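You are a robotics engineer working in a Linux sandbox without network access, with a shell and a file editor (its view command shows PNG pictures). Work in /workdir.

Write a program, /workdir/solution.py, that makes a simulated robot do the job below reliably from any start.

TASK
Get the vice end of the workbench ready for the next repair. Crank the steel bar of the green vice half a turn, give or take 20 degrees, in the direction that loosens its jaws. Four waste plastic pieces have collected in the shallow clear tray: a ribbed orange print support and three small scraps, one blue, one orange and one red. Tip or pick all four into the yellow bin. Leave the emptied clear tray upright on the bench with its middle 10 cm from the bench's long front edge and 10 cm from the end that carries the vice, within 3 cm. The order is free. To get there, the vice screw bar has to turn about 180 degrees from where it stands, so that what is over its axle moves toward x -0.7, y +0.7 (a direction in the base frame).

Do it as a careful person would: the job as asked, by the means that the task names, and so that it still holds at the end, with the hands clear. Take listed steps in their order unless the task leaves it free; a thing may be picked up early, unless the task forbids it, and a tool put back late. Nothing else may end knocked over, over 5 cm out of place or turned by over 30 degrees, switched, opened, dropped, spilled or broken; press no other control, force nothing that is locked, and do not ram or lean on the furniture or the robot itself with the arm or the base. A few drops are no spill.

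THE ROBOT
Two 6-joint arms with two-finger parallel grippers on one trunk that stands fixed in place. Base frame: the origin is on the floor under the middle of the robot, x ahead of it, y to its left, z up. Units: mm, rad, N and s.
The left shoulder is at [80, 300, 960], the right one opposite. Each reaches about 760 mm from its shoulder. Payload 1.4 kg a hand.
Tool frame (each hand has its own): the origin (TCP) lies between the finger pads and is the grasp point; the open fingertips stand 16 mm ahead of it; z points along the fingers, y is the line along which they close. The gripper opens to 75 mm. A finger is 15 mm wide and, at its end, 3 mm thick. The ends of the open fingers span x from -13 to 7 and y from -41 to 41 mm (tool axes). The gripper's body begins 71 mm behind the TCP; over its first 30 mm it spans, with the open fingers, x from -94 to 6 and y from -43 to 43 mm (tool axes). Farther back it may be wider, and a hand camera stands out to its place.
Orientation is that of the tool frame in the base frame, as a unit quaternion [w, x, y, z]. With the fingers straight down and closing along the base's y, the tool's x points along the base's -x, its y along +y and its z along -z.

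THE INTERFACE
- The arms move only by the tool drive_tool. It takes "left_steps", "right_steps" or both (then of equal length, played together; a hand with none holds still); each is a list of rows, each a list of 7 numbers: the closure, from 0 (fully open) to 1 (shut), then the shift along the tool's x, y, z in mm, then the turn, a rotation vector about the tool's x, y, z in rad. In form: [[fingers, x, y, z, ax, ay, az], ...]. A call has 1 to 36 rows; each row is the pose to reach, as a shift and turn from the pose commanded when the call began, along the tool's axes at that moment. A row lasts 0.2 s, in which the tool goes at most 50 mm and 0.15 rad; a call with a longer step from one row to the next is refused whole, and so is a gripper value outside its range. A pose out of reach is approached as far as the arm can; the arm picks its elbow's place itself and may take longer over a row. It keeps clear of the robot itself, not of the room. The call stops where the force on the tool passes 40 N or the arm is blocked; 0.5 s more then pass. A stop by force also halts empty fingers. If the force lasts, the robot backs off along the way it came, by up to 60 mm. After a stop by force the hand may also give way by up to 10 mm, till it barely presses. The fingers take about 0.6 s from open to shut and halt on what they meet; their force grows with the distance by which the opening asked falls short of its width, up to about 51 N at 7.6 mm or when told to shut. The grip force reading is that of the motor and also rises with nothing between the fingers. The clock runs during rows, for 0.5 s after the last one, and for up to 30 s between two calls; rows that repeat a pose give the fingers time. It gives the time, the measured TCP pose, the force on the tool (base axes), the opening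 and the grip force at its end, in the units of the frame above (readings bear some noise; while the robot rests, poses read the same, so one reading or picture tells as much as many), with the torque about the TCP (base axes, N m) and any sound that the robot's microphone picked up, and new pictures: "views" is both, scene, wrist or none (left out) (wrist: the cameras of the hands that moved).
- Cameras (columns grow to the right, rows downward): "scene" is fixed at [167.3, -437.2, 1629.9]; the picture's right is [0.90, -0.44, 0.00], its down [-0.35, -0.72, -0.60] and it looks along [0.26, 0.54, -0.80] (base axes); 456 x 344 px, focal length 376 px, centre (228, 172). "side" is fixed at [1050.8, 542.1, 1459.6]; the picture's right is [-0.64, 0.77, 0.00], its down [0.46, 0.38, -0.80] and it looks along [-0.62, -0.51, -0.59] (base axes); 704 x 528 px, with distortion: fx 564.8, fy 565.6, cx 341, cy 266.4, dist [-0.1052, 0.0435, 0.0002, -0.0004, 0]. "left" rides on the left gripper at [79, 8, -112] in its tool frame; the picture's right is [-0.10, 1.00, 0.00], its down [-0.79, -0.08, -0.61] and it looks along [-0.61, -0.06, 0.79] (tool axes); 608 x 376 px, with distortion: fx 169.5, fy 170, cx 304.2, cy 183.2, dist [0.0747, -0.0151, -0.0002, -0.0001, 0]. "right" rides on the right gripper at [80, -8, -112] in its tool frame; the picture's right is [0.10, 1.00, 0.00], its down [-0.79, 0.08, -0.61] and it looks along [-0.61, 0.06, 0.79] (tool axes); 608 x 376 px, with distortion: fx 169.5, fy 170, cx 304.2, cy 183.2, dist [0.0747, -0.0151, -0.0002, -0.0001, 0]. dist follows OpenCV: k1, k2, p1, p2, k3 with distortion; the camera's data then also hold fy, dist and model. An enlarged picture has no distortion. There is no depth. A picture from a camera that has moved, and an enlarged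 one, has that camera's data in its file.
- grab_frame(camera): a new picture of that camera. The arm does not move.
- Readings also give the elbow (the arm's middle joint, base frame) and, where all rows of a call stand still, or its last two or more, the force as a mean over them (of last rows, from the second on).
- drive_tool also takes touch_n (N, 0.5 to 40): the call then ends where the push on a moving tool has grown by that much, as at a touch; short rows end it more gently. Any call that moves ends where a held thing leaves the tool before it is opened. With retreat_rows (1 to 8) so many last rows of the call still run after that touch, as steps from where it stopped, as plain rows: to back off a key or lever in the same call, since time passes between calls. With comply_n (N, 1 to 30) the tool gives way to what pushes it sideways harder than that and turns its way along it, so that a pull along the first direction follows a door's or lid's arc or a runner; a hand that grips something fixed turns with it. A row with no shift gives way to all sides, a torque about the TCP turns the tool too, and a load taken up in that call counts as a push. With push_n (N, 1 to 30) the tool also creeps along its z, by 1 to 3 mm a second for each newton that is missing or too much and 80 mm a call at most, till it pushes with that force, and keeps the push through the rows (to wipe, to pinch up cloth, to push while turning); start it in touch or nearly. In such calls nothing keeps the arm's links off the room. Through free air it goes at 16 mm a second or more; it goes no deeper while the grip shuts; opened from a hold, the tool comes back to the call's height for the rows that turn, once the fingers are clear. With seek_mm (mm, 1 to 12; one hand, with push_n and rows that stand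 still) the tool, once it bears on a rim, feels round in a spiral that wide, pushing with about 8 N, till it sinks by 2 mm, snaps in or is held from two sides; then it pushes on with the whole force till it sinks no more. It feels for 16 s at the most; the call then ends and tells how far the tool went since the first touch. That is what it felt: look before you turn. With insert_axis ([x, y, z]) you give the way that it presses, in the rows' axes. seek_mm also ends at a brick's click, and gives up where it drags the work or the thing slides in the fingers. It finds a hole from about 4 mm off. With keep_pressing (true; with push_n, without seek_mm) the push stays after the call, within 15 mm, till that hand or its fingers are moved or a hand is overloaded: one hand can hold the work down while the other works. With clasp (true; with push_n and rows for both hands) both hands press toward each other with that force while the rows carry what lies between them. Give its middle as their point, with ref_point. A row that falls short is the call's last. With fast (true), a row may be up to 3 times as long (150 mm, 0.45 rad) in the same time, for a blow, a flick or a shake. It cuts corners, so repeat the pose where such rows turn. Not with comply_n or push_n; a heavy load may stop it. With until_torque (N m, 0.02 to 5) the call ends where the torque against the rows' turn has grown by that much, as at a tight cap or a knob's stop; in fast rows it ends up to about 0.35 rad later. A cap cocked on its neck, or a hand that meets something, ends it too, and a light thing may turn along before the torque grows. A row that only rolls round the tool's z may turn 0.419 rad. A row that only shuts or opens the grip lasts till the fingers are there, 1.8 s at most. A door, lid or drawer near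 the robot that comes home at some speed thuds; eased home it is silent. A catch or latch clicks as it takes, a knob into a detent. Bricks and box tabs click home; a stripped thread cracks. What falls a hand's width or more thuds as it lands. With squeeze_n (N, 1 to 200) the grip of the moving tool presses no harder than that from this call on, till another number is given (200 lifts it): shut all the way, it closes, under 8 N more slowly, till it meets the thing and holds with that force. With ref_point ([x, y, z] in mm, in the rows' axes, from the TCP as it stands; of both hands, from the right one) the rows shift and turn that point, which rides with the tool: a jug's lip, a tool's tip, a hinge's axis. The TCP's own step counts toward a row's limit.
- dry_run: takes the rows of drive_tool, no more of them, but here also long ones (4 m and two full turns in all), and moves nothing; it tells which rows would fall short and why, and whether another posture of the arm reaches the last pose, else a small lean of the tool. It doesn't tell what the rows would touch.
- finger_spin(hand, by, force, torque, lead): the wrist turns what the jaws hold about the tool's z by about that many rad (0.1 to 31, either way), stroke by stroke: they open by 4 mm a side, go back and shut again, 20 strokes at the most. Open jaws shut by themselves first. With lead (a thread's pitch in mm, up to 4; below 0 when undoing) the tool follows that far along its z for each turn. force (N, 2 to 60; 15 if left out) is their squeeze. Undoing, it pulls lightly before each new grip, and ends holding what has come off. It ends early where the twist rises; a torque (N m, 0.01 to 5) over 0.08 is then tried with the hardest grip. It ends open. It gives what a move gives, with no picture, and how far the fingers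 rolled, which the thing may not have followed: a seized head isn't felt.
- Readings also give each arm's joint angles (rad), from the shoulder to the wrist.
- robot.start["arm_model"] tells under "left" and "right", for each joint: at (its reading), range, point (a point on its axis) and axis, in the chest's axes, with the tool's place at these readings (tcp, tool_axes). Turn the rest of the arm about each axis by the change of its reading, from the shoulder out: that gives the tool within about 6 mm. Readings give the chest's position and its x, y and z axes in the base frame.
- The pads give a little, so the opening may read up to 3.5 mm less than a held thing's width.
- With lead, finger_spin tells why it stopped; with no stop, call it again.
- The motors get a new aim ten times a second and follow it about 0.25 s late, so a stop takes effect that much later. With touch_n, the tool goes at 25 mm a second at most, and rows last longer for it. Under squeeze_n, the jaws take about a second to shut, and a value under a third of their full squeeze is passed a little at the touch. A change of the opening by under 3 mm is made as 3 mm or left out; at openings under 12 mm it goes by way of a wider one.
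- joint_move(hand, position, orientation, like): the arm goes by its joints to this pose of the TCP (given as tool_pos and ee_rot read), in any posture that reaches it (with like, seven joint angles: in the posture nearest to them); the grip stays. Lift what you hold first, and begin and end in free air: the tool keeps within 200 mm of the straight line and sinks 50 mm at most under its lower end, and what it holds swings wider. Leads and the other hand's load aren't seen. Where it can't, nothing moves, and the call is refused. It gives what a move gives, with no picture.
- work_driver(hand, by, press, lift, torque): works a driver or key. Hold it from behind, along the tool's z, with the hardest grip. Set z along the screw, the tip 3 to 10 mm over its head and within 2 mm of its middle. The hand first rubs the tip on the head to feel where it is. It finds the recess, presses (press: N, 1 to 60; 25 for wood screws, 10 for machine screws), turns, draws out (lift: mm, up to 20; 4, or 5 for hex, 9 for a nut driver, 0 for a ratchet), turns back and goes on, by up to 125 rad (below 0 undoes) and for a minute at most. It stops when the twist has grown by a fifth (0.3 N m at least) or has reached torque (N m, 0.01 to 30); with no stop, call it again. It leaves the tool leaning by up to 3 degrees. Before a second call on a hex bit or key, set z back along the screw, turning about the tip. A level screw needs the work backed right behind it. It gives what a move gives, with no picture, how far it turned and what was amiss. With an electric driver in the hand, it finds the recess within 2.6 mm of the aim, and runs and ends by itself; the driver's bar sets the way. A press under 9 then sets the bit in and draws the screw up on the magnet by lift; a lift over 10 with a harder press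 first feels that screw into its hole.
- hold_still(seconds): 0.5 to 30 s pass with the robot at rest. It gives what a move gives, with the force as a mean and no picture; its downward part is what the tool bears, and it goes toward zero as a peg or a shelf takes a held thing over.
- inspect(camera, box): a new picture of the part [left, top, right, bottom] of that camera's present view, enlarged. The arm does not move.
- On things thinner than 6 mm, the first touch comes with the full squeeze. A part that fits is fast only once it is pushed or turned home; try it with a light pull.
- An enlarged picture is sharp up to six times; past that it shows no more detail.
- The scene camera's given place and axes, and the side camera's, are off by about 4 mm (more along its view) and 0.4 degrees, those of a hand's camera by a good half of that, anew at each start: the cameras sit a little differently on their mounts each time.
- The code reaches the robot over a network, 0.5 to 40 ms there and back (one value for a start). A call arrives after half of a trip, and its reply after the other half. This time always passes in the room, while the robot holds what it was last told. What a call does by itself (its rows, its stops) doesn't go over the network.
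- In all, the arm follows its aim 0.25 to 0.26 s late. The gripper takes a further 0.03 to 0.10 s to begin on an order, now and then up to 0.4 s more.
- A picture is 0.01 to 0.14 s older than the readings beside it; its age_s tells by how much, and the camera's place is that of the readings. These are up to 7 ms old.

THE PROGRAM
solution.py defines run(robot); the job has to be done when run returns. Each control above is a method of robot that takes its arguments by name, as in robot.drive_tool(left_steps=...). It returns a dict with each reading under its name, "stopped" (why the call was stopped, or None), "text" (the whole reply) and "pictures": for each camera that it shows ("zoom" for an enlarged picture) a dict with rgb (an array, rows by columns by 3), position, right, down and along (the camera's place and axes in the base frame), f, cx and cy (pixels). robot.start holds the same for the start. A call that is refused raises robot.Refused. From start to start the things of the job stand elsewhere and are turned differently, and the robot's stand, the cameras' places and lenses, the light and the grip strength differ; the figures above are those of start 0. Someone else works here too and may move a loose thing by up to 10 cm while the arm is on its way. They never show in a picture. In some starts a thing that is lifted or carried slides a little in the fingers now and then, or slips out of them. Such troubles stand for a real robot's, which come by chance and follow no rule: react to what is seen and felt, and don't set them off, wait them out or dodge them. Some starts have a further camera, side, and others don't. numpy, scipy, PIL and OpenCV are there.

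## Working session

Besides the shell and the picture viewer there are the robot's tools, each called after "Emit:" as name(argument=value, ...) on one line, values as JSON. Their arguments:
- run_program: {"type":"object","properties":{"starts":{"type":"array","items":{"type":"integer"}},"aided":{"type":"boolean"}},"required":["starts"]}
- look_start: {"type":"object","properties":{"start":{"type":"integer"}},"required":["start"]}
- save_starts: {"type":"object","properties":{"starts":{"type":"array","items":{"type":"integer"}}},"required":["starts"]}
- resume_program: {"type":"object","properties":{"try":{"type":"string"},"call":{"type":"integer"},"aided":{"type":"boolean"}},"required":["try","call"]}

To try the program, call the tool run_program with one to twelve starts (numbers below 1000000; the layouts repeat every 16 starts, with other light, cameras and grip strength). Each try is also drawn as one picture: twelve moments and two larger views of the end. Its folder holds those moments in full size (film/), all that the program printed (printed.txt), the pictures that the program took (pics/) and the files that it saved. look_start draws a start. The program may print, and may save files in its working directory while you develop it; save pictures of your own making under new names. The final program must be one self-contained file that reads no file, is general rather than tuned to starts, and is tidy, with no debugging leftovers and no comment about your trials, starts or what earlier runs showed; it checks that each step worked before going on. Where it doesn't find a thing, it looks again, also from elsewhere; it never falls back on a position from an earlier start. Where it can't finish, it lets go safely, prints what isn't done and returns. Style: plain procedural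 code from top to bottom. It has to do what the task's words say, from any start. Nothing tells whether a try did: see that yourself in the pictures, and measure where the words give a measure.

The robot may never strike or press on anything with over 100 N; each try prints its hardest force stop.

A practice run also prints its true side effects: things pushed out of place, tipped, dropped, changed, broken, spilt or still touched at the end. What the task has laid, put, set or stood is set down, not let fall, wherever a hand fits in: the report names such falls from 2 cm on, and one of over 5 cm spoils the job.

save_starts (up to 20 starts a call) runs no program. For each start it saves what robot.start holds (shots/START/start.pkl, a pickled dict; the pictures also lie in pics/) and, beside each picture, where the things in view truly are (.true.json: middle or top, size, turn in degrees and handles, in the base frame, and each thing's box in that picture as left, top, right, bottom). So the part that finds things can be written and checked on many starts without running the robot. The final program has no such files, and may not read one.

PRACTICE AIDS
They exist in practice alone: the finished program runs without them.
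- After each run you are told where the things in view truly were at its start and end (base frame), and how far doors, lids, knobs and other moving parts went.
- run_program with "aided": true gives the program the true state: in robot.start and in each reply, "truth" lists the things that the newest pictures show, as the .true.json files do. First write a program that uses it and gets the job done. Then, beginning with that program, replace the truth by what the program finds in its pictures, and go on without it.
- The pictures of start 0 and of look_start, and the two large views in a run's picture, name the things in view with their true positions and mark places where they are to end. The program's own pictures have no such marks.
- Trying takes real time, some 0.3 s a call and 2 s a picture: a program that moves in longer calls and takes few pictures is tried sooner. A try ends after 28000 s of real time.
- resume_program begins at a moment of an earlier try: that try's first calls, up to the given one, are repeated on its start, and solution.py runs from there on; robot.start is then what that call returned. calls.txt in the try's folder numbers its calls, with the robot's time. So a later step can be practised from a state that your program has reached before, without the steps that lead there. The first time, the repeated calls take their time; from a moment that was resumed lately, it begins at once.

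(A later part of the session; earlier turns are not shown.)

Emit:
run_program(starts=[1005,1007,1008,1009,1010,1011,1012,1013])

```text
start 1005: the program ran to its end; ended at 238 s after 160 calls; force stops 0; side effects: none; picture: runs/023_start1005/film.png
truly, at the start (base frame, mm): vice screw bar middle [491.0, -159.0, 896.0], turned to -0.0 degrees (shut 0.0, open 200.0); failed print scrap middle [486.0, 76.0, 860.0], turned 135.0 degrees; parts bin middle [571.0, 346.0, 912.0], turned 36.0 degrees; failed print scrap middle [443.0, 118.0, 860.0], turned 135.0 degrees; snapped print support middle [414.0, 88.0, 862.0], turned 135.0 degrees; failed print scrap middle [455.0, 45.0, 860.0], turned 135.0 degrees; clear parts tray middle [449.0, 81.0, 862.0], turned 135.0 degrees; workbench top [948.0, 481.0, 850.0], turned 135.0 degrees; bench light switch middle [352.0, 270.0, 780.0], turned to 12.0 degrees (shut -12.0, open 12.0); vice jaw middle [544.0, -106.0, 920.0], slid to -0.0 (shut 0.0, open 80.0); failed print scrap middle [747.0, -276.0, 860.0], turned -150.0 degrees; scrap tray middle [771.0, -276.0, 870.0], turned 135.0 degrees; printed gear middle [672.0, 212.0, 854.0], turned 135.0 degrees; felt applicator middle [658.0, 120.0, 872.0], turned 145.0 degrees; spray bottle middle [785.0, -148.0, 985.0], turned -135.0 degrees; small bolt middle [752.0, 299.0, 854.0], turned -25.0 degrees
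truly, at the end (base frame, mm): vice screw bar middle [489.0, -161.0, 896.0], turned to 181.9 degrees (shut 0.0, open 200.0); failed print scrap middle [557.0, 339.0, 860.0], turned -146.0 degrees; parts bin middle [571.0, 346.0, 912.0], turned 36.0 degrees; failed print scrap middle [498.0, 354.0, 862.0], turned -50.0 degrees; snapped print support middle [581.0, 373.0, 863.0], turned -62.0 degrees; failed print scrap middle [578.0, 334.0, 863.0], turned -105.0 degrees; clear parts tray middle [387.0, 181.0, 862.0], turned 135.0 degrees; workbench top [948.0, 481.0, 850.0], turned 135.0 degrees; bench light switch middle [352.0, 270.0, 780.0], turned to 12.0 degrees (shut -12.0, open 12.0); vice jaw middle [542.0, -109.0, 920.0], slid to 3.0 (shut 0.0, open 80.0)
truly, parts that move: vice screw bar turns from 0 (shut) to 200 (open) degrees: -0 at the start, -0 to 181.9 on the way, 181.9 at the end; bench light switch turns from -12 (shut) to 12 (open) degrees: 12 at the start, 12 to 12 on the way, 12 at the end; vice jaw slides from 0 (shut) to 80 (open) mm: -0 at the start, -0 to 3 on the way, 3 at the end; spray bottle trigger turns from 0 (shut) to 20 (open) degrees: -0 at the start, -0 to -0 on the way, -0 at the end; bath dial turns from 0 (shut) to 120 (open) degrees: 0 at the start, 0 to 0 on the way, 0 at the end

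start 1007: the program ran to its end; ended at 244 s after 157 calls; force stops 0; side effects: none; picture: runs/023_start1007/film.png
truly, at the start (base frame, mm): vice screw bar middle [527.0, -195.0, 896.0], turned to -0.0 degrees (shut 0.0, open 200.0); failed print scrap middle [521.0, 40.0, 860.0], turned 135.0 degrees; parts bin middle [600.0, 296.0, 912.0], turned 117.0 degrees; failed print scrap middle [479.0, 83.0, 860.0], turned 135.0 degrees; snapped print support middle [449.0, 53.0, 862.0], turned 135.0 degrees; failed print scrap middle [490.0, 9.0, 860.0], turned 135.0 degrees; clear parts tray middle [484.0, 46.0, 862.0], turned 135.0 degrees; workbench top [983.0, 445.0, 850.0], turned 135.0 degrees; bench light switch middle [388.0, 235.0, 780.0], turned to 12.0 degrees (shut -12.0, open 12.0); vice jaw middle [580.0, -142.0, 920.0], slid to -0.0 (shut 0.0, open 80.0); failed print scrap middle [782.0, -311.0, 860.0], turned -150.0 degrees; scrap tray middle [806.0, -311.0, 870.0], turned 135.0 degrees; printed gear middle [707.0, 177.0, 854.0], turned 135.0 degrees; spray bottle middle [820.0, -184.0, 985.0], turned -135.0 degrees; felt applicator middle [693.0, 85.0, 872.0], turned 145.0 degrees
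truly, at the end (base frame, mm): vice screw bar middle [525.0, -197.0, 896.0], turned to 181.0 degrees (shut 0.0, open 200.0); failed print scrap middle [651.0, 370.0, 861.0], turned -66.0 degrees; parts bin middle [600.0, 296.0, 912.0], turned 117.0 degrees; failed print scrap middle [668.0, 340.0, 860.0], turned -132.0 degrees; snapped print support middle [604.0, 352.0, 862.0], turned 110.0 degrees; failed print scrap middle [664.0, 385.0, 860.0], turned -72.0 degrees; clear parts tray middle [421.0, 146.0, 862.0], turned 133.0 degrees; workbench top [983.0, 445.0, 850.0], turned 135.0 degrees; bench light switch middle [388.0, 235.0, 780.0], turned to 12.0 degrees (shut -12.0, open 12.0); vice jaw middle [577.0, -144.0, 920.0], slid to 3.0 (shut 0.0, open 80.0)
truly, parts that move: vice screw bar turns from 0 (shut) to 200 (open) degrees: -0 at the start, -0 to 181 on the way, 181 at the end; bench light switch turns from -12 (shut) to 12 (open) degrees: 12 at the start, 12 to 12 on the way, 12 at the end; vice jaw slides from 0 (shut) to 80 (open) mm: -0 at the start, -0 to 3 on the way, 3 at the end; bath dial turns from 0 (shut) to 120 (open) degrees: 0 at the start, 0 to 0 on the way, 0 at the end; spray bottle trigger turns from 0 (shut) to 20 (open) degrees: -0 at the start, -0 to -0 on the way, -0 at the end

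start 1008: the program ran to its end; ended at 232 s after 154 calls; force stops 0; side effects: none; picture: runs/023_start1008/film.png
truly, at the start (base frame, mm): vice screw bar middle [527.0, -195.0, 896.0], turned to -0.0 degrees (shut 0.0, open 200.0); failed print scrap middle [521.0, 40.0, 860.0], turned 135.0 degrees; parts bin middle [640.0, 303.0, 912.0], turned -50.0 degrees; failed print scrap middle [479.0, 83.0, 860.0], turned 135.0 degrees; snapped print support middle [449.0, 53.0, 862.0], turned 135.0 degrees; failed print scrap middle [490.0, 9.0, 860.0], turned 135.0 degrees; clear parts tray middle [484.0, 46.0, 862.0], turned 135.0 degrees; workbench top [983.0, 445.0, 850.0], turned 135.0 degrees; bench light switch middle [388.0, 235.0, 780.0], turned to 12.0 degrees (shut -12.0, open 12.0); vice jaw middle [580.0, -142.0, 920.0], slid to -0.0 (shut 0.0, open 80.0); printed gear middle [707.0, 177.0, 854.0], turned 135.0 degrees; felt applicator middle [693.0, 85.0, 872.0], turned 145.0 degrees; small bolt middle [788.0, 263.0, 854.0], turned -25.0 degrees; scrap tray middle [806.0, -311.0, 870.0], turned 135.0 degrees; spray bottle middle [820.0, -184.0, 985.0], turned -135.0 degrees
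truly, at the end (base frame, mm): vice screw bar middle [525.0, -197.0, 896.0], turned to 180.1 degrees (shut 0.0, open 200.0); failed print scrap middle [695.0, 320.0, 861.0], turned -70.0 degrees; parts bin middle [640.0, 303.0, 912.0], turned -50.0 degrees; failed print scrap middle [605.0, 216.0, 860.0], turned 127.0 degrees; snapped print support middle [623.0, 255.0, 862.0], turned -134.0 degrees; failed print scrap middle [586.0, 249.0, 863.0], turned -139.0 degrees; clear parts tray middle [421.0, 146.0, 862.0], turned 136.0 degrees; workbench top [983.0, 445.0, 850.0], turned 135.0 degrees; bench light switch middle [388.0, 235.0, 780.0], turned to 12.0 degrees (shut -12.0, open 12.0); vice jaw middle [577.0, -144.0, 920.0], slid to 3.0 (shut 0.0, open 80.0)
truly, parts that move: vice screw bar turns from 0 (shut) to 200 (open) degrees: -0 at the start, -0 to 180.1 on the way, 180.1 at the end; bench light switch turns from -12 (shut) to 12 (open) degrees: 12 at the start, 12 to 12 on the way, 12 at the end; vice jaw slides from 0 (shut) to 80 (open) mm: -0 at the start, -0 to 3 on the way, 3 at the end; spray bottle trigger turns from 0 (shut) to 20 (open) degrees: -0 at the start, -0 to -0 on the way, -0 at the end; bath dial turns from 0 (shut) to 120 (open) degrees: 0 at the start, 0 to 0 on the way, 0 at the end

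start 1009: the program ran to its end; ended at 223 s after 152 calls; force stops 0; side effects: none; picture: runs/023_start1009/film.png
truly, at the start (base frame, mm): vice screw bar middle [491.0, -159.0, 896.0], turned to -0.0 degrees (shut 0.0, open 200.0); failed print scrap middle [486.0, 76.0, 860.0], turned 135.0 degrees; parts bin middle [561.0, 343.0, 912.0], turned -75.0 degrees; failed print scrap middle [443.0, 118.0, 860.0], turned 135.0 degrees; snapped print support middle [414.0, 88.0, 862.0], turned 135.0 degrees; failed print scrap middle [455.0, 45.0, 860.0], turned 135.0 degrees; clear parts tray middle [449.0, 81.0, 862.0], turned 135.0 degrees; workbench top [948.0, 481.0, 850.0], turned 135.0 degrees; bench light switch middle [352.0, 270.0, 780.0], turned to 12.0 degrees (shut -12.0, open 12.0); vice jaw middle [544.0, -106.0, 920.0], slid to -0.0 (shut 0.0, open 80.0); failed print scrap middle [747.0, -276.0, 860.0], turned -150.0 degrees; scrap tray middle [771.0, -276.0, 870.0], turned 135.0 degrees; printed gear middle [672.0, 212.0, 854.0], turned 135.0 degrees; felt applicator middle [658.0, 120.0, 872.0], turned 145.0 degrees; spray bottle middle [785.0, -148.0, 985.0], turned -135.0 degrees; small bolt middle [752.0, 299.0, 854.0], turned -25.0 degrees
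truly, at the end (base frame, mm): vice screw bar middle [489.0, -161.0, 896.0], turned to 180.9 degrees (shut 0.0, open 200.0); failed print scrap middle [580.0, 346.0, 861.0], turned -111.0 degrees; parts bin middle [561.0, 343.0, 912.0], turned -75.0 degrees; failed print scrap middle [542.0, 387.0, 860.0], turned -178.0 degrees; snapped print support middle [532.0, 349.0, 862.0], turned 153.0 degrees; failed print scrap middle [534.0, 324.0, 860.0], turned 173.0 degrees; clear parts tray middle [385.0, 183.0, 862.0], turned 136.0 degrees; workbench top [948.0, 481.0, 850.0], turned 135.0 degrees; bench light switch middle [352.0, 270.0, 780.0], turned to 12.0 degrees (shut -12.0, open 12.0); vice jaw middle [542.0, -109.0, 920.0], slid to 3.0 (shut 0.0, open 80.0)
truly, parts that move: vice screw bar turns from 0 (shut) to 200 (open) degrees: -0 at the start, -0 to 180.9 on the way, 180.9 at the end; bench light switch turns from -12 (shut) to 12 (open) degrees: 12 at the start, 12 to 12 on the way, 12 at the end; vice jaw slides from 0 (shut) to 80 (open) mm: -0 at the start, -0 to 3 on the way, 3 at the end; spray bottle trigger turns from 0 (shut) to 20 (open) degrees: -0 at the start, -0 to -0 on the way, -0 at the end

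start 1010: the program ran to its end; ended at 232 s after 153 calls; force stops 0; side effects: none; picture: runs/023_start1010/film.png
truly, at the start (base frame, mm): vice screw bar middle [527.0, -265.0, 896.0], turned to -0.0 degrees (shut 0.0, open 200.0); failed print scrap middle [521.0, -30.0, 860.0], turned 135.0 degrees; parts bin middle [629.0, 272.0, 912.0], turned 34.0 degrees; failed print scrap middle [479.0, 12.0, 860.0], turned 135.0 degrees; snapped print support middle [449.0, -18.0, 862.0], turned 135.0 degrees; failed print scrap middle [490.0, -62.0, 860.0], turned 135.0 degrees; clear parts tray middle [484.0, -25.0, 862.0], turned 135.0 degrees; workbench top [983.0, 375.0, 850.0], turned 135.0 degrees; bench light switch middle [388.0, 164.0, 780.0], turned to 12.0 degrees (shut -12.0, open 12.0); vice jaw middle [580.0, -212.0, 920.0], slid to -0.0 (shut 0.0, open 80.0); printed gear middle [707.0, 106.0, 854.0], turned 135.0 degrees; small bolt middle [788.0, 193.0, 854.0], turned -25.0 degrees; felt applicator middle [693.0, 14.0, 872.0], turned 145.0 degrees; scrap tray middle [806.0, -382.0, 870.0], turned 135.0 degrees; spray bottle middle [820.0, -255.0, 985.0], turned -135.0 degrees
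truly, at the end (base frame, mm): vice screw bar middle [525.0, -267.0, 896.0], turned to 181.0 degrees (shut 0.0, open 200.0); failed print scrap middle [590.0, 239.0, 860.0], turned 2.0 degrees; parts bin middle [629.0, 272.0, 912.0], turned 34.0 degrees; failed print scrap middle [592.0, 280.0, 860.0], turned -41.0 degrees; snapped print support middle [653.0, 277.0, 863.0], turned -77.0 degrees; failed print scrap middle [676.0, 252.0, 863.0], turned 149.0 degrees; clear parts tray middle [421.0, 73.0, 862.0], turned 133.0 degrees; workbench top [983.0, 375.0, 850.0], turned 135.0 degrees; bench light switch middle [388.0, 164.0, 780.0], turned to 12.0 degrees (shut -12.0, open 12.0); vice jaw middle [577.0, -215.0, 920.0], slid to 3.0 (shut 0.0, open 80.0)
truly, parts that move: vice screw bar turns from 0 (shut) to 200 (open) degrees: -0 at the start, -0 to 181 on the way, 181 at the end; bench light switch turns from -12 (shut) to 12 (open) degrees: 12 at the start, 12 to 12 on the way, 12 at the end; vice jaw slides from 0 (shut) to 80 (open) mm: -0 at the start, -0 to 3 on the way, 3 at the end; spray bottle trigger turns from 0 (shut) to 20 (open) degrees: -0 at the start, -0 to -0 on the way, -0 at the end; bath dial turns from 0 (shut) to 120 (open) degrees: 0 at the start, 0 to 0 on the way, 0 at the end

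start 1011: the program ran to its end; ended at 236 s after 157 calls; force stops 0; side effects: none; picture: runs/023_start1011/film.png
truly, at the start (base frame, mm): vice screw bar middle [527.0, -195.0, 896.0], turned to -0.0 degrees (shut 0.0, open 200.0); failed print scrap middle [521.0, 40.0, 860.0], turned 135.0 degrees; parts bin middle [588.0, 327.0, 912.0], turned 147.0 degrees; failed print scrap middle [479.0, 83.0, 860.0], turned 135.0 degrees; snapped print support middle [449.0, 53.0, 862.0], turned 135.0 degrees; failed print scrap middle [490.0, 9.0, 860.0], turned 135.0 degrees; clear parts tray middle [484.0, 46.0, 862.0], turned 135.0 degrees; workbench top [983.0, 445.0, 850.0], turned 135.0 degrees; bench light switch middle [388.0, 235.0, 780.0], turned to 12.0 degrees (shut -12.0, open 12.0); vice jaw middle [580.0, -142.0, 920.0], slid to -0.0 (shut 0.0, open 80.0); scrap tray middle [806.0, -311.0, 870.0], turned 135.0 degrees; printed gear middle [707.0, 177.0, 854.0], turned 135.0 degrees; spray bottle middle [820.0, -184.0, 985.0], turned -135.0 degrees; felt applicator middle [693.0, 85.0, 872.0], turned 145.0 degrees
truly, at the end (base frame, mm): vice screw bar middle [525.0, -197.0, 896.0], turned to 180.1 degrees (shut 0.0, open 200.0); failed print scrap middle [517.0, 295.0, 864.0], turned -125.0 degrees; parts bin middle [588.0, 327.0, 912.0], turned 146.0 degrees; failed print scrap middle [544.0, 291.0, 860.0], turned 66.0 degrees; snapped print support middle [612.0, 279.0, 862.0], turned -42.0 degrees; failed print scrap middle [603.0, 341.0, 863.0], turned 124.0 degrees; clear parts tray middle [421.0, 146.0, 862.0], turned 134.0 degrees; workbench top [983.0, 445.0, 850.0], turned 135.0 degrees; bench light switch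 middle [388.0, 235.0, 780.0], turned to 12.0 degrees (shut -12.0, open 12.0); vice jaw middle [577.0, -144.0, 920.0], slid to 3.0 (shut 0.0, open 80.0)
truly, parts that move: vice screw bar turns from 0 (shut) to 200 (open) degrees: -0 at the start, -0 to 180.1 on the way, 180.1 at the end; bench light switch turns from -12 (shut) to 12 (open) degrees: 12 at the start, 12 to 12 on the way, 12 at the end; vice jaw slides from 0 (shut) to 80 (open) mm: -0 at the start, -0 to 3 on the way, 3 at the end; spray bottle trigger turns from 0 (shut) to 20 (open) degrees: -0 at the start, -0 to -0 on the way, -0 at the end; bath dial turns from 0 (shut) to 120 (open) degrees: 0 at the start, 0 to 0 on the way, 0 at the end

start 1012: the program ran to its end; ended at 235 s after 152 calls; force stops 0; side effects: none; picture: runs/023_start1012/film.png
truly, at the start (base frame, mm): vice screw bar middle [491.0, -159.0, 896.0], turned to -0.0 degrees (shut 0.0, open 200.0); failed print scrap middle [486.0, 76.0, 860.0], turned 135.0 degrees; parts bin middle [556.0, 362.0, 912.0], turned 141.0 degrees; failed print scrap middle [443.0, 118.0, 860.0], turned 135.0 degrees; snapped print support middle [414.0, 88.0, 862.0], turned 135.0 degrees; failed print scrap middle [455.0, 45.0, 860.0], turned 135.0 degrees; clear parts tray middle [449.0, 81.0, 862.0], turned 135.0 degrees; bench light switch middle [352.0, 270.0, 780.0], turned to 12.0 degrees (shut -12.0, open 12.0); vice jaw middle [544.0, -106.0, 920.0], slid to -0.0 (shut 0.0, open 80.0); scrap tray middle [771.0, -276.0, 870.0], turned 135.0 degrees; printed gear middle [672.0, 212.0, 854.0], turned 135.0 degrees; felt applicator middle [658.0, 120.0, 872.0], turned 145.0 degrees; spray bottle middle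 [785.0, -148.0, 985.0], turned -135.0 degrees; small bolt middle [752.0, 299.0, 854.0], turned -25.0 degrees
truly, at the end (base frame, mm): vice screw bar middle [489.0, -161.0, 896.0], turned to 180.8 degrees (shut 0.0, open 200.0); failed print scrap middle [563.0, 364.0, 860.0], turned 169.0 degrees; parts bin middle [556.0, 362.0, 912.0], turned 141.0 degrees; failed print scrap middle [601.0, 410.0, 860.0], turned -98.0 degrees; snapped print support middle [569.0, 396.0, 862.0], turned 104.0 degrees; failed print scrap middle [551.0, 446.0, 863.0], turned 58.0 degrees; clear parts tray middle [386.0, 182.0, 862.0], turned 134.0 degrees; bench light switch middle [352.0, 270.0, 780.0], turned to 12.0 degrees (shut -12.0, open 12.0); vice jaw middle [542.0, -108.0, 920.0], slid to 3.0 (shut 0.0, open 80.0)
truly, parts that move: vice screw bar turns from 0 (shut) to 200 (open) degrees: -0 at the start, -0 to 180.8 on the way, 180.8 at the end; bench light switch turns from -12 (shut) to 12 (open) degrees: 12 at the start, 12 to 12 on the way, 12 at the end; vice jaw slides from 0 (shut) to 80 (open) mm: -0 at the start, -0 to 3 on the way, 3 at the end; spray bottle trigger turns from 0 (shut) to 20 (open) degrees: -0 at the start, -0 to -0 on the way, -0 at the end; bath dial turns from 0 (shut) to 120 (open) degrees: 0 at the start, 0 to 0 on the way, 0 at the end

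start 1013: the program ran to its end; ended at 226 s after 155 calls; force stops 0; side effects: none; picture: runs/023_start1013/film.png
truly, at the start (base frame, mm): vice screw bar middle [562.0, -159.0, 896.0], turned to -0.0 degrees (shut 0.0, open 200.0); failed print scrap middle [556.0, 76.0, 860.0], turned 135.0 degrees; parts bin middle [617.0, 333.0, 912.0], turned -7.0 degrees; failed print scrap middle [514.0, 118.0, 860.0], turned 135.0 degrees; snapped print support middle [484.0, 88.0, 862.0], turned 135.0 degrees; failed print scrap middle [525.0, 45.0, 860.0], turned 135.0 degrees; clear parts tray middle [520.0, 81.0, 862.0], turned 135.0 degrees; workbench top [1018.0, 481.0, 850.0], turned 135.0 degrees; bench light switch middle [423.0, 270.0, 780.0], turned to 12.0 degrees (shut -12.0, open 12.0); vice jaw middle [615.0, -106.0, 920.0], slid to -0.0 (shut 0.0, open 80.0); printed gear middle [742.0, 212.0, 854.0], turned 135.0 degrees; felt applicator middle [728.0, 120.0, 872.0], turned 145.0 degrees; small bolt middle [823.0, 299.0, 854.0], turned -25.0 degrees; failed print scrap middle [817.0, -276.0, 860.0], turned -150.0 degrees; scrap tray middle [841.0, -276.0, 870.0], turned 135.0 degrees
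truly, at the end (base frame, mm): vice screw bar middle [560.0, -161.0, 896.0], turned to 183.1 degrees (shut 0.0, open 200.0); failed print scrap middle [648.0, 338.0, 861.0], turned -101.0 degrees; parts bin middle [617.0, 333.0, 912.0], turned -7.0 degrees; failed print scrap middle [634.0, 305.0, 864.0], turned -100.0 degrees; snapped print support middle [587.0, 324.0, 862.0], turned -48.0 degrees; failed print scrap middle [673.0, 317.0, 860.0], turned -1.0 degrees; clear parts tray middle [461.0, 179.0, 862.0], turned 134.0 degrees; workbench top [1018.0, 481.0, 850.0], turned 135.0 degrees; bench light switch middle [423.0, 270.0, 780.0], turned to 12.0 degrees (shut -12.0, open 12.0); vice jaw middle [613.0, -109.0, 920.0], slid to 3.1 (shut 0.0, open 80.0)
truly, parts that move: vice screw bar turns from 0 (shut) to 200 (open) degrees: -0 at the start, -0 to 183.1 on the way, 183.1 at the end; bench light switch turns from -12 (shut) to 12 (open) degrees: 12 at the start, 12 to 12 on the way, 12 at the end; vice jaw slides from 0 (shut) to 80 (open) mm: -0 at the start, -0 to 3.1 on the way, 3.1 at the end; spray bottle trigger turns from 0 (shut) to 20 (open) degrees: -0 at the start, -0 to -0 on the way, -0 at the end; bath dial turns from 0 (shut) to 120 (open) degrees: 0 at the start, 0 to 0 on the way, 0 at the end
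```

Emit:
run_program(starts=[1014,1015,1016,1017,1018,1019,1020,1022])

```text
start 1014: the program ran to its end; ended at 228 s after 150 calls; force stops 0; side effects: none; picture: runs/024_start1014/film.png
truly, at the start (base frame, mm): vice screw bar middle [527.0, -265.0, 896.0], turned to -0.0 degrees (shut 0.0, open 200.0); failed print scrap middle [521.0, -30.0, 860.0], turned 135.0 degrees; parts bin middle [571.0, 234.0, 912.0], turned -2.0 degrees; failed print scrap middle [479.0, 12.0, 860.0], turned 135.0 degrees; snapped print support middle [449.0, -18.0, 862.0], turned 135.0 degrees; failed print scrap middle [490.0, -62.0, 860.0], turned 135.0 degrees; clear parts tray middle [484.0, -25.0, 862.0], turned 135.0 degrees; bench light switch middle [388.0, 164.0, 780.0], turned to 12.0 degrees (shut -12.0, open 12.0); vice jaw middle [580.0, -212.0, 920.0], slid to -0.0 (shut 0.0, open 80.0); printed gear middle [707.0, 106.0, 854.0], turned 135.0 degrees; small bolt middle [788.0, 193.0, 854.0], turned -25.0 degrees; felt applicator middle [693.0, 14.0, 872.0], turned 145.0 degrees; scrap tray middle [806.0, -382.0, 870.0], turned 135.0 degrees; spray bottle middle [820.0, -255.0, 985.0], turned -135.0 degrees
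truly, at the end (base frame, mm): vice screw bar middle [525.0, -267.0, 896.0], turned to 175.0 degrees (shut 0.0, open 200.0); failed print scrap middle [581.0, 256.0, 860.0], turned 161.0 degrees; parts bin middle [571.0, 234.0, 912.0], turned -2.0 degrees; failed print scrap middle [581.0, 258.0, 872.0], turned 171.0 degrees; snapped print support middle [564.0, 202.0, 862.0], turned -112.0 degrees; failed print scrap middle [607.0, 256.0, 864.0], turned 94.0 degrees; clear parts tray middle [420.0, 77.0, 862.0], turned 134.0 degrees; vice jaw middle [577.0, -214.0, 920.0], slid to 2.9 (shut 0.0, open 80.0); bench light switch middle [388.0, 164.0, 780.0], turned to 12.0 degrees (shut -12.0, open 12.0)
truly, parts that move: vice screw bar turns from 0 (shut) to 200 (open) degrees: -0 at the start, -0 to 175 on the way, 175 at the end; bench light switch turns from -12 (shut) to 12 (open) degrees: 12 at the start, 12 to 12 on the way, 12 at the end; vice jaw slides from 0 (shut) to 80 (open) mm: -0 at the start, -0 to 2.9 on the way, 2.9 at the end; bath dial turns from 0 (shut) to 120 (open) degrees: 0 at the start, 0 to 0 on the way, 0 at the end; spray bottle trigger turns from 0 (shut) to 20 (open) degrees: -0 at the start, -0 to -0 on the way, -0 at the end

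start 1015: the program ran to its end; ended at 232 s after 155 calls; force stops 0; side effects: none; picture: runs/024_start1015/film.png
truly, at the start (base frame, mm): vice screw bar middle [527.0, -265.0, 896.0], turned to -0.0 degrees (shut 0.0, open 200.0); failed print scrap middle [521.0, -30.0, 860.0], turned 135.0 degrees; parts bin middle [549.0, 196.0, 912.0], turned -95.0 degrees; failed print scrap middle [479.0, 12.0, 860.0], turned 135.0 degrees; snapped print support middle [449.0, -18.0, 862.0], turned 135.0 degrees; failed print scrap middle [490.0, -62.0, 860.0], turned 135.0 degrees; clear parts tray middle [484.0, -25.0, 862.0], turned 135.0 degrees; bench light switch middle [388.0, 164.0, 780.0], turned to 12.0 degrees (shut -12.0, open 12.0); vice jaw middle [580.0, -212.0, 920.0], slid to -0.0 (shut 0.0, open 80.0); scrap tray middle [806.0, -382.0, 870.0], turned 135.0 degrees; spray bottle middle [820.0, -255.0, 985.0], turned -135.0 degrees; felt applicator middle [693.0, 14.0, 872.0], turned 145.0 degrees; printed gear middle [707.0, 106.0, 854.0], turned 135.0 degrees
truly, at the end (base frame, mm): vice screw bar middle [525.0, -267.0, 896.0], turned to 175.6 degrees (shut 0.0, open 200.0); failed print scrap middle [527.0, 201.0, 860.0], turned 174.0 degrees; parts bin middle [549.0, 196.0, 912.0], turned -95.0 degrees; failed print scrap middle [589.0, 225.0, 860.0], turned -38.0 degrees; snapped print support middle [491.0, 172.0, 862.0], turned 161.0 degrees; failed print scrap middle [474.0, 208.0, 860.0], turned 155.0 degrees; clear parts tray middle [410.0, 70.0, 862.0], turned 165.0 degrees; bench light switch middle [388.0, 164.0, 780.0], turned to 12.0 degrees (shut -12.0, open 12.0); vice jaw middle [577.0, -215.0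, 920.0], slid to 2.9 (shut 0.0, open 80.0)
truly, parts that move: vice screw bar turns from 0 (shut) to 200 (open) degrees: -0 at the start, -0 to 175.6 on the way, 175.6 at the end; bench light switch turns from -12 (shut) to 12 (open) degrees: 12 at the start, 12 to 12 on the way, 12 at the end; vice jaw slides from 0 (shut) to 80 (open) mm: -0 at the start, -0 to 2.9 on the way, 2.9 at the end; spray bottle trigger turns from 0 (shut) to 20 (open) degrees: -0 at the start, -0 to -0 on the way, -0 at the end; bath dial turns from 0 (shut) to 120 (open) degrees: 0 at the start, 0 to 0 on the way, 0 at the end

start 1016: the program ran to its end; ended at 233 s after 155 calls; force stops 0; side effects: none; picture: runs/024_start1016/film.png
truly, at the start (base frame, mm): vice screw bar middle [527.0, -124.0, 896.0], turned to -0.0 degrees (shut 0.0, open 200.0); failed print scrap middle [521.0, 111.0, 860.0], turned 135.0 degrees; parts bin middle [585.0, 388.0, 912.0], turned 171.0 degrees; failed print scrap middle [479.0, 153.0, 860.0], turned 135.0 degrees; snapped print support middle [449.0, 124.0, 862.0], turned 135.0 degrees; failed print scrap middle [490.0, 80.0, 860.0], turned 135.0 degrees; clear parts tray middle [484.0, 117.0, 862.0], turned 135.0 degrees; workbench top [983.0, 516.0, 850.0], turned 135.0 degrees; bench light switch middle [388.0, 305.0, 780.0], turned to 12.0 degrees (shut -12.0, open 12.0); vice jaw middle [580.0, -71.0, 920.0], slid to -0.0 (shut 0.0, open 80.0); failed print scrap middle [782.0, -240.0, 860.0], turned -150.0 degrees; printed gear middle [707.0, 247.0, 854.0], turned 135.0 degrees; scrap tray middle [806.0, -240.0, 870.0], turned 135.0 degrees; felt applicator middle [693.0, 156.0, 872.0], turned 145.0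 degrees
truly, at the end (base frame, mm): vice screw bar middle [525.0, -126.0, 896.0], turned to 178.2 degrees (shut 0.0, open 200.0); failed print scrap middle [568.0, 331.0, 864.0], turned -104.0 degrees; parts bin middle [585.0, 388.0, 912.0], turned 171.0 degrees; failed print scrap middle [546.0, 349.0, 862.0], turned 43.0 degrees; snapped print support middle [597.0, 360.0, 862.0], turned -173.0 degrees; failed print scrap middle [639.0, 376.0, 864.0], turned -104.0 degrees; clear parts tray middle [423.0, 219.0, 862.0], turned 133.0 degrees; workbench top [983.0, 516.0, 850.0], turned 135.0 degrees; bench light switch middle [388.0, 305.0, 780.0], turned to 12.0 degrees (shut -12.0, open 12.0); vice jaw middle [577.0, -73.0, 920.0], slid to 3.0 (shut 0.0, open 80.0)
truly, parts that move: vice screw bar turns from 0 (shut) to 200 (open) degrees: -0 at the start, -0 to 178.2 on the way, 178.2 at the end; bench light switch turns from -12 (shut) to 12 (open) degrees: 12 at the start, 12 to 12 on the way, 12 at the end; vice jaw slides from 0 (shut) to 80 (open) mm: -0 at the start, -0 to 3 on the way, 3 at the end; bath dial turns from 0 (shut) to 120 (open) degrees: 0 at the start, 0 to 0 on the way, 0 at the end; spray bottle trigger turns from 0 (shut) to 20 (open) degrees: -0 at the start, -0 to -0 on the way, -0 at the end

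start 1017: the program ran to its end; ended at 229 s after 154 calls; force stops 0; side effects: none; picture: runs/024_start1017/film.png
truly, at the start (base frame, mm): vice screw bar middle [527.0, -124.0, 896.0], turned to -0.0 degrees (shut 0.0, open 200.0); failed print scrap middle [521.0, 111.0, 860.0], turned 135.0 degrees; parts bin middle [542.0, 346.0, 912.0], turned -155.0 degrees; failed print scrap middle [479.0, 153.0, 860.0], turned 135.0 degrees; snapped print support middle [449.0, 124.0, 862.0], turned 135.0 degrees; failed print scrap middle [490.0, 80.0, 860.0], turned 135.0 degrees; clear parts tray middle [484.0, 117.0, 862.0], turned 135.0 degrees; bench light switch middle [388.0, 305.0, 780.0], turned to 12.0 degrees (shut -12.0, open 12.0); vice jaw middle [580.0, -71.0, 920.0], slid to -0.0 (shut 0.0, open 80.0); failed print scrap middle [782.0, -240.0, 860.0], turned -150.0 degrees; printed gear middle [707.0, 247.0, 854.0], turned 135.0 degrees; scrap tray middle [806.0, -240.0, 870.0], turned 135.0 degrees; felt applicator middle [693.0, 156.0, 872.0], turned 145.0 degrees
truly, at the end (base frame, mm): vice screw bar middle [525.0, -126.0, 896.0], turned to 180.9 degrees (shut 0.0, open 200.0); failed print scrap middle [557.0, 369.0, 864.0], turned -99.0 degrees; parts bin middle [542.0, 346.0, 912.0], turned -155.0 degrees; failed print scrap middle [542.0, 349.0, 860.0], turned -74.0 degrees; snapped print support middle [518.0, 411.0, 862.0], turned -71.0 degrees; failed print scrap middle [576.0, 369.0, 860.0], turned -168.0 degrees; clear parts tray middle [420.0, 218.0, 862.0], turned 133.0 degrees; bench light switch middle [388.0, 305.0, 780.0], turned to 12.0 degrees (shut -12.0, open 12.0); vice jaw middle [577.0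, -73.0, 920.0], slid to 3.0 (shut 0.0, open 80.0)
truly, parts that move: vice screw bar turns from 0 (shut) to 200 (open) degrees: -0 at the start, -0 to 180.9 on the way, 180.9 at the end; bench light switch turns from -12 (shut) to 12 (open) degrees: 12 at the start, 12 to 12 on the way, 12 at the end; vice jaw slides from 0 (shut) to 80 (open) mm: -0 at the start, -0 to 3 on the way, 3 at the end; spray bottle trigger turns from 0 (shut) to 20 (open) degrees: -0 at the start, -0 to -0 on the way, -0 at the end; bath dial turns from 0 (shut) to 120 (open) degrees: 0 at the start, 0 to 0 on the way, 0 at the end

start 1018: the program ran to its end; ended at 260 s after 172 calls; force stops 0; side effects: none; picture: runs/024_start1018/film.png
truly, at the start (base frame, mm): vice screw bar middle [527.0, -195.0, 896.0], turned to -0.0 degrees (shut 0.0, open 200.0); failed print scrap middle [521.0, 40.0, 860.0], turned 135.0 degrees; parts bin middle [617.0, 346.0, 912.0], turned 60.0 degrees; failed print scrap middle [479.0, 83.0, 860.0], turned 135.0 degrees; snapped print support middle [449.0, 53.0, 862.0], turned 135.0 degrees; failed print scrap middle [490.0, 9.0, 860.0], turned 135.0 degrees; clear parts tray middle [484.0, 46.0, 862.0], turned 135.0 degrees; workbench top [983.0, 445.0, 850.0], turned 135.0 degrees; bench light switch middle [388.0, 235.0, 780.0], turned to 12.0 degrees (shut -12.0, open 12.0); vice jaw middle [580.0, -142.0, 920.0], slid to -0.0 (shut 0.0, open 80.0); failed print scrap middle [782.0, -311.0, 860.0], turned -150.0 degrees; scrap tray middle [806.0, -311.0, 870.0], turned 135.0 degrees; printed gear middle [707.0, 177.0, 854.0], turned 135.0 degrees; spray bottle middle [820.0, -184.0, 985.0], turned -135.0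 degrees; felt applicator middle [693.0, 85.0, 872.0], turned 145.0 degrees
truly, at the end (base frame, mm): vice screw bar middle [525.0, -197.0, 896.0], turned to 180.8 degrees (shut 0.0, open 200.0); failed print scrap middle [684.0, 284.0, 864.0], turned -22.0 degrees; parts bin middle [617.0, 346.0, 912.0], turned 60.0 degrees; failed print scrap middle [653.0, 262.0, 860.0], turned 117.0 degrees; snapped print support middle [656.0, 304.0, 862.0], turned -79.0 degrees; failed print scrap middle [619.0, 309.0, 860.0], turned -158.0 degrees; clear parts tray middle [418.0, 150.0, 862.0], turned 133.0 degrees; workbench top [983.0, 445.0, 850.0], turned 135.0 degrees; bench light switch middle [388.0, 235.0, 780.0], turned to 12.0 degrees (shut -12.0, open 12.0); vice jaw middle [577.0, -144.0, 920.0], slid to 3.0 (shut 0.0, open 80.0)
truly, parts that move: vice screw bar turns from 0 (shut) to 200 (open) degrees: -0 at the start, -0 to 180.8 on the way, 180.8 at the end; bench light switch turns from -12 (shut) to 12 (open) degrees: 12 at the start, 12 to 12 on the way, 12 at the end; vice jaw slides from 0 (shut) to 80 (open) mm: -0 at the start, -0 to 3 on the way, 3 at the end; bath dial turns from 0 (shut) to 120 (open) degrees: 0 at the start, 0 to 0 on the way, 0 at the end; spray bottle trigger turns from 0 (shut) to 20 (open) degrees: -0 at the start, -0 to -0 on the way, -0 at the end

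start 1019: the program ran to its end; ended at 229 s after 153 calls; force stops 0; side effects: none; picture: runs/024_start1019/film.png
truly, at the start (base frame, mm): vice screw bar middle [527.0, -195.0, 896.0], turned to -0.0 degrees (shut 0.0, open 200.0); failed print scrap middle [521.0, 40.0, 860.0], turned 135.0 degrees; parts bin middle [609.0, 275.0, 912.0], turned -32.0 degrees; failed print scrap middle [479.0, 83.0, 860.0], turned 135.0 degrees; snapped print support middle [449.0, 53.0, 862.0], turned 135.0 degrees; failed print scrap middle [490.0, 9.0, 860.0], turned 135.0 degrees; clear parts tray middle [484.0, 46.0, 862.0], turned 135.0 degrees; workbench top [983.0, 445.0, 850.0], turned 135.0 degrees; bench light switch middle [388.0, 235.0, 780.0], turned to 12.0 degrees (shut -12.0, open 12.0); vice jaw middle [580.0, -142.0, 920.0], slid to -0.0 (shut 0.0, open 80.0); printed gear middle [707.0, 177.0, 854.0], turned 135.0 degrees; felt applicator middle [693.0, 85.0, 872.0], turned 145.0 degrees; failed print scrap middle [782.0, -311.0, 860.0], turned -150.0 degrees; small bolt middle [788.0, 263.0, 854.0], turned -25.0 degrees; scrap tray middle [806.0, -311.0, 870.0], turned 135.0 degrees; spray bottle middle [820.0, -184.0, 985.0], turned -135.0 degrees
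truly, at the end (base frame, mm): vice screw bar middle [525.0, -197.0, 896.0], turned to 179.2 degrees (shut 0.0, open 200.0); failed print scrap middle [653.0, 233.0, 860.0], turned 55.0 degrees; parts bin middle [609.0, 275.0, 912.0], turned -32.0 degrees; failed print scrap middle [607.0, 263.0, 860.0], turned 93.0 degrees; snapped print support middle [634.0, 273.0, 862.0], turned 149.0 degrees; failed print scrap middle [635.0, 297.0, 863.0], turned 136.0 degrees; clear parts tray middle [419.0, 148.0, 862.0], turned 134.0 degrees; workbench top [983.0, 445.0, 850.0], turned 135.0 degrees; bench light switch middle [388.0, 235.0, 780.0], turned to 12.0 degrees (shut -12.0, open 12.0); vice jaw middle [577.0, -144.0, 920.0], slid to 3.0 (shut 0.0, open 80.0)
truly, parts that move: vice screw bar turns from 0 (shut) to 200 (open) degrees: -0 at the start, -0 to 179.2 on the way, 179.2 at the end; bench light switch turns from -12 (shut) to 12 (open) degrees: 12 at the start, 12 to 12 on the way, 12 at the end; vice jaw slides from 0 (shut) to 80 (open) mm: -0 at the start, -0 to 3 on the way, 3 at the end; bath dial turns from 0 (shut) to 120 (open) degrees: 0 at the start, 0 to 0 on the way, 0 at the end; spray bottle trigger turns from 0 (shut) to 20 (open) degrees: -0 at the start, -0 to -0 on the way, -0 at the end

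start 1020: the program ran to its end; ended at 231 s after 157 calls; force stops 0; side effects: none; picture: runs/024_start1020/film.png
truly, at the start (base frame, mm): vice screw bar middle [527.0, -124.0, 896.0], turned to -0.0 degrees (shut 0.0, open 200.0); failed print scrap middle [521.0, 111.0, 860.0], turned 135.0 degrees; parts bin middle [563.0, 363.0, 912.0], turned -93.0 degrees; failed print scrap middle [479.0, 153.0, 860.0], turned 135.0 degrees; snapped print support middle [449.0, 124.0, 862.0], turned 135.0 degrees; failed print scrap middle [490.0, 80.0, 860.0], turned 135.0 degrees; clear parts tray middle [484.0, 117.0, 862.0], turned 135.0 degrees; workbench top [983.0, 516.0, 850.0], turned 135.0 degrees; bench light switch middle [388.0, 305.0, 780.0], turned to 12.0 degrees (shut -12.0, open 12.0); vice jaw middle [580.0, -71.0, 920.0], slid to -0.0 (shut 0.0, open 80.0); failed print scrap middle [782.0, -240.0, 860.0], turned -150.0 degrees; printed gear middle [707.0, 247.0, 854.0], turned 135.0 degrees; felt applicator middle [693.0, 156.0, 872.0], turned 145.0 degrees; scrap tray middle [806.0, -240.0, 870.0], turned 135.0 degrees
truly, at the end (base frame, mm): vice screw bar middle [525.0, -126.0, 896.0], turned to 181.7 degrees (shut 0.0, open 200.0); failed print scrap middle [539.0, 373.0, 860.0], turned 152.0 degrees; parts bin middle [563.0, 363.0, 912.0], turned -93.0 degrees; failed print scrap middle [516.0, 366.0, 865.0], turned -140.0 degrees; snapped print support middle [562.0, 352.0, 862.0], turned -141.0 degrees; failed print scrap middle [552.0, 410.0, 860.0], turned -134.0 degrees; clear parts tray middle [425.0, 216.0, 862.0], turned 136.0 degrees; workbench top [983.0, 516.0, 850.0], turned 135.0 degrees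; bench light switch middle [388.0, 305.0, 780.0], turned to 12.0 degrees (shut -12.0, open 12.0); vice jaw middle [577.0, -73.0, 920.0], slid to 3.0 (shut 0.0, open 80.0)
truly, parts that move: vice screw bar turns from 0 (shut) to 200 (open) degrees: -0 at the start, -0 to 181.7 on the way, 181.7 at the end; bench light switch turns from -12 (shut) to 12 (open) degrees: 12 at the start, 12 to 12 on the way, 12 at the end; vice jaw slides from 0 (shut) to 80 (open) mm: -0 at the start, -0 to 3 on the way, 3 at the end; bath dial turns from 0 (shut) to 120 (open) degrees: 0 at the start, 0 to 0 on the way, 0 at the end; spray bottle trigger turns from 0 (shut) to 20 (open) degrees: -0 at the start, -0 to -0 on the way, -0 at the end

start 1022: the program ran to its end; ended at 236 s after 151 calls; force stops 0; side effects: none; picture: runs/024_start1022/film.png
truly, at the start (base frame, mm): vice screw bar middle [562.0, -159.0, 896.0], turned to -0.0 degrees (shut 0.0, open 200.0); failed print scrap middle [556.0, 76.0, 860.0], turned 135.0 degrees; parts bin middle [576.0, 296.0, 912.0], turned -126.0 degrees; failed print scrap middle [514.0, 118.0, 860.0], turned 135.0 degrees; snapped print support middle [484.0, 88.0, 862.0], turned 135.0 degrees; failed print scrap middle [525.0, 45.0, 860.0], turned 135.0 degrees; clear parts tray middle [520.0, 81.0, 862.0], turned 135.0 degrees; bench light switch middle [423.0, 270.0, 780.0], turned to 12.0 degrees (shut -12.0, open 12.0); vice jaw middle [615.0, -106.0, 920.0], slid to -0.0 (shut 0.0, open 80.0); failed print scrap middle [817.0, -276.0, 860.0], turned -150.0 degrees; printed gear middle [742.0, 212.0, 854.0], turned 135.0 degrees; scrap tray middle [841.0, -276.0, 870.0], turned 135.0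 degrees
truly, at the end (base frame, mm): vice screw bar middle [560.0, -161.0, 896.0], turned to 180.4 degrees (shut 0.0, open 200.0); failed print scrap middle [564.0, 263.0, 861.0], turned -149.0 degrees; parts bin middle [576.0, 296.0, 912.0], turned -126.0 degrees; failed print scrap middle [563.0, 316.0, 860.0], turned 59.0 degrees; snapped print support middle [574.0, 285.0, 863.0], turned -175.0 degrees; failed print scrap middle [597.0, 267.0, 863.0], turned -77.0 degrees; clear parts tray middle [459.0, 178.0, 862.0], turned 133.0 degrees; bench light switch middle [423.0, 270.0, 780.0], turned to 12.0 degrees (shut -12.0, open 12.0); vice jaw middle [613.0, -108.0, 920.0], slid to 3.0 (shut 0.0, open 80.0)
truly, parts that move: vice screw bar turns from 0 (shut) to 200 (open) degrees: -0 at the start, -0 to 180.4 on the way, 180.4 at the end; bench light switch turns from -12 (shut) to 12 (open) degrees: 12 at the start, 12 to 12 on the way, 12 at the end; vice jaw slides from 0 (shut) to 80 (open) mm: -0 at the start, -0 to 3 on the way, 3 at the end; bath dial turns from 0 (shut) to 120 (open) degrees: 0 at the start, 0 to 0 on the way, 0 at the end; spray bottle trigger turns from 0 (shut) to 20 (open) degrees: -0 at the start, -0 to -0 on the way, -0 at the end
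```

```bash
cd /workdir && python - <<'E'
import numpy as np
# start: bar, bin(x,y,yaw), tray start, tray end, pieces
T={1005:(181.9,(571,346,36),(449,81),(387,181),[(557,339),(498,354),(581,373),(578,334)]),
1007:(181.0,(600,296,117),(484,46),(421,146),[(651,370),(668,340),(604,352),(664,385)]),
1008:(180.1,(640,303,-50),(484,46),(421,146),[(695,320),(605,216),(623,255),(586,249)]),
1009:(180.9,(561,343,-75),(449,81),(385,183),[(580,346),(542,387),(532,349),(534,324)]),
1010:(181.0,(629,272,34),(484,-25),(421,73),[(590,239),(592,280),(653,277),(676,252)]),
1011:(180.1,(588,327,146),(484,46),(421,146),[(517,295),(544,291),(612,279),(603,341)]),
1012:(180.8,(556,362,141),(449,81),(386,182),[(563,364),(601,410),(569,396),(551,446)]),
1013:(183.1,(617,333,-7),(520,81),(461,179),[(648,338),(634,305),(587,324),(673,317)]),
1014:(175.0,(571,234,-2),(484,-25),(420,77),[(581,256),(581,258),(564,202),(607,256)]),
1015:(175.6,(549,196,-95),(484,-25),(410,70),[(527,201),(589,225),(491,172),(474,208)]),
1016:(178.2,(585,388,171),(484,117),(423,219),[(568,331),(546,349),(597,360),(639,376)]),
1017:(180.9,(542,346,-155),(484,117),(420,218),[(557,369),(542,349),(518,411),(576,369)]),
1018:(180.8,(617,346,60),(484,46),(418,150),[(684,284),(653,262),(656,304),(619,309)]),
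1019:(179.2,(609,275,-32),(484,46),(419,148),[(653,233),(607,263),(634,273),(635,297)]),
1020:(181.7,(563,363,-93),(484,117),(425,216),[(539,373),(516,366),(562,352),(552,410)]),
1022:(180.4,(576,296,-126),(520,81),(459,178),[(564,263),(563,316),(574,285),(597,267)])}
for s,(bar,b,t0,t1,P) in T.items():
    a=np.radians(b[2]);L=(np.array(P)-b[:2])@np.array([[np.cos(a),-np.sin(a)],[np.sin(a),np.cos(a)]])
    print(s,'bar',bar,'tray miss %.0f mm'%np.linalg.norm(np.subtract(t1,t0)-(-67,103)),'in bin',int((abs(L)<(68,110)).all(1).sum()))
E
cat runs/02[34]_*/printed.txt | wc -c; cmp solution.py runs/024_start1022/solution.py && echo same
```

```text
1005 bar 181.9 tray miss 6 mm in bin 4
1007 bar 181.0 tray miss 5 mm in bin 4
1008 bar 180.1 tray miss 5 mm in bin 4
1009 bar 180.9 tray miss 3 mm in bin 4
1010 bar 181.0 tray miss 6 mm in bin 4
1011 bar 180.1 tray miss 5 mm in bin 4
1012 bar 180.8 tray miss 4 mm in bin 4
1013 bar 183.1 tray miss 9 mm in bin 4
1014 bar 175.0 tray miss 3 mm in bin 4
1015 bar 175.6 tray miss 11 mm in bin 4
1016 bar 178.2 tray miss 6 mm in bin 4
1017 bar 180.9 tray miss 4 mm in bin 4
1018 bar 180.8 tray miss 1 mm in bin 4
1019 bar 179.2 tray miss 2 mm in bin 4
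1020 bar 181.7 tray miss 9 mm in bin 4
1022 bar 180.4 tray miss 8 mm in bin 4
0
same
```

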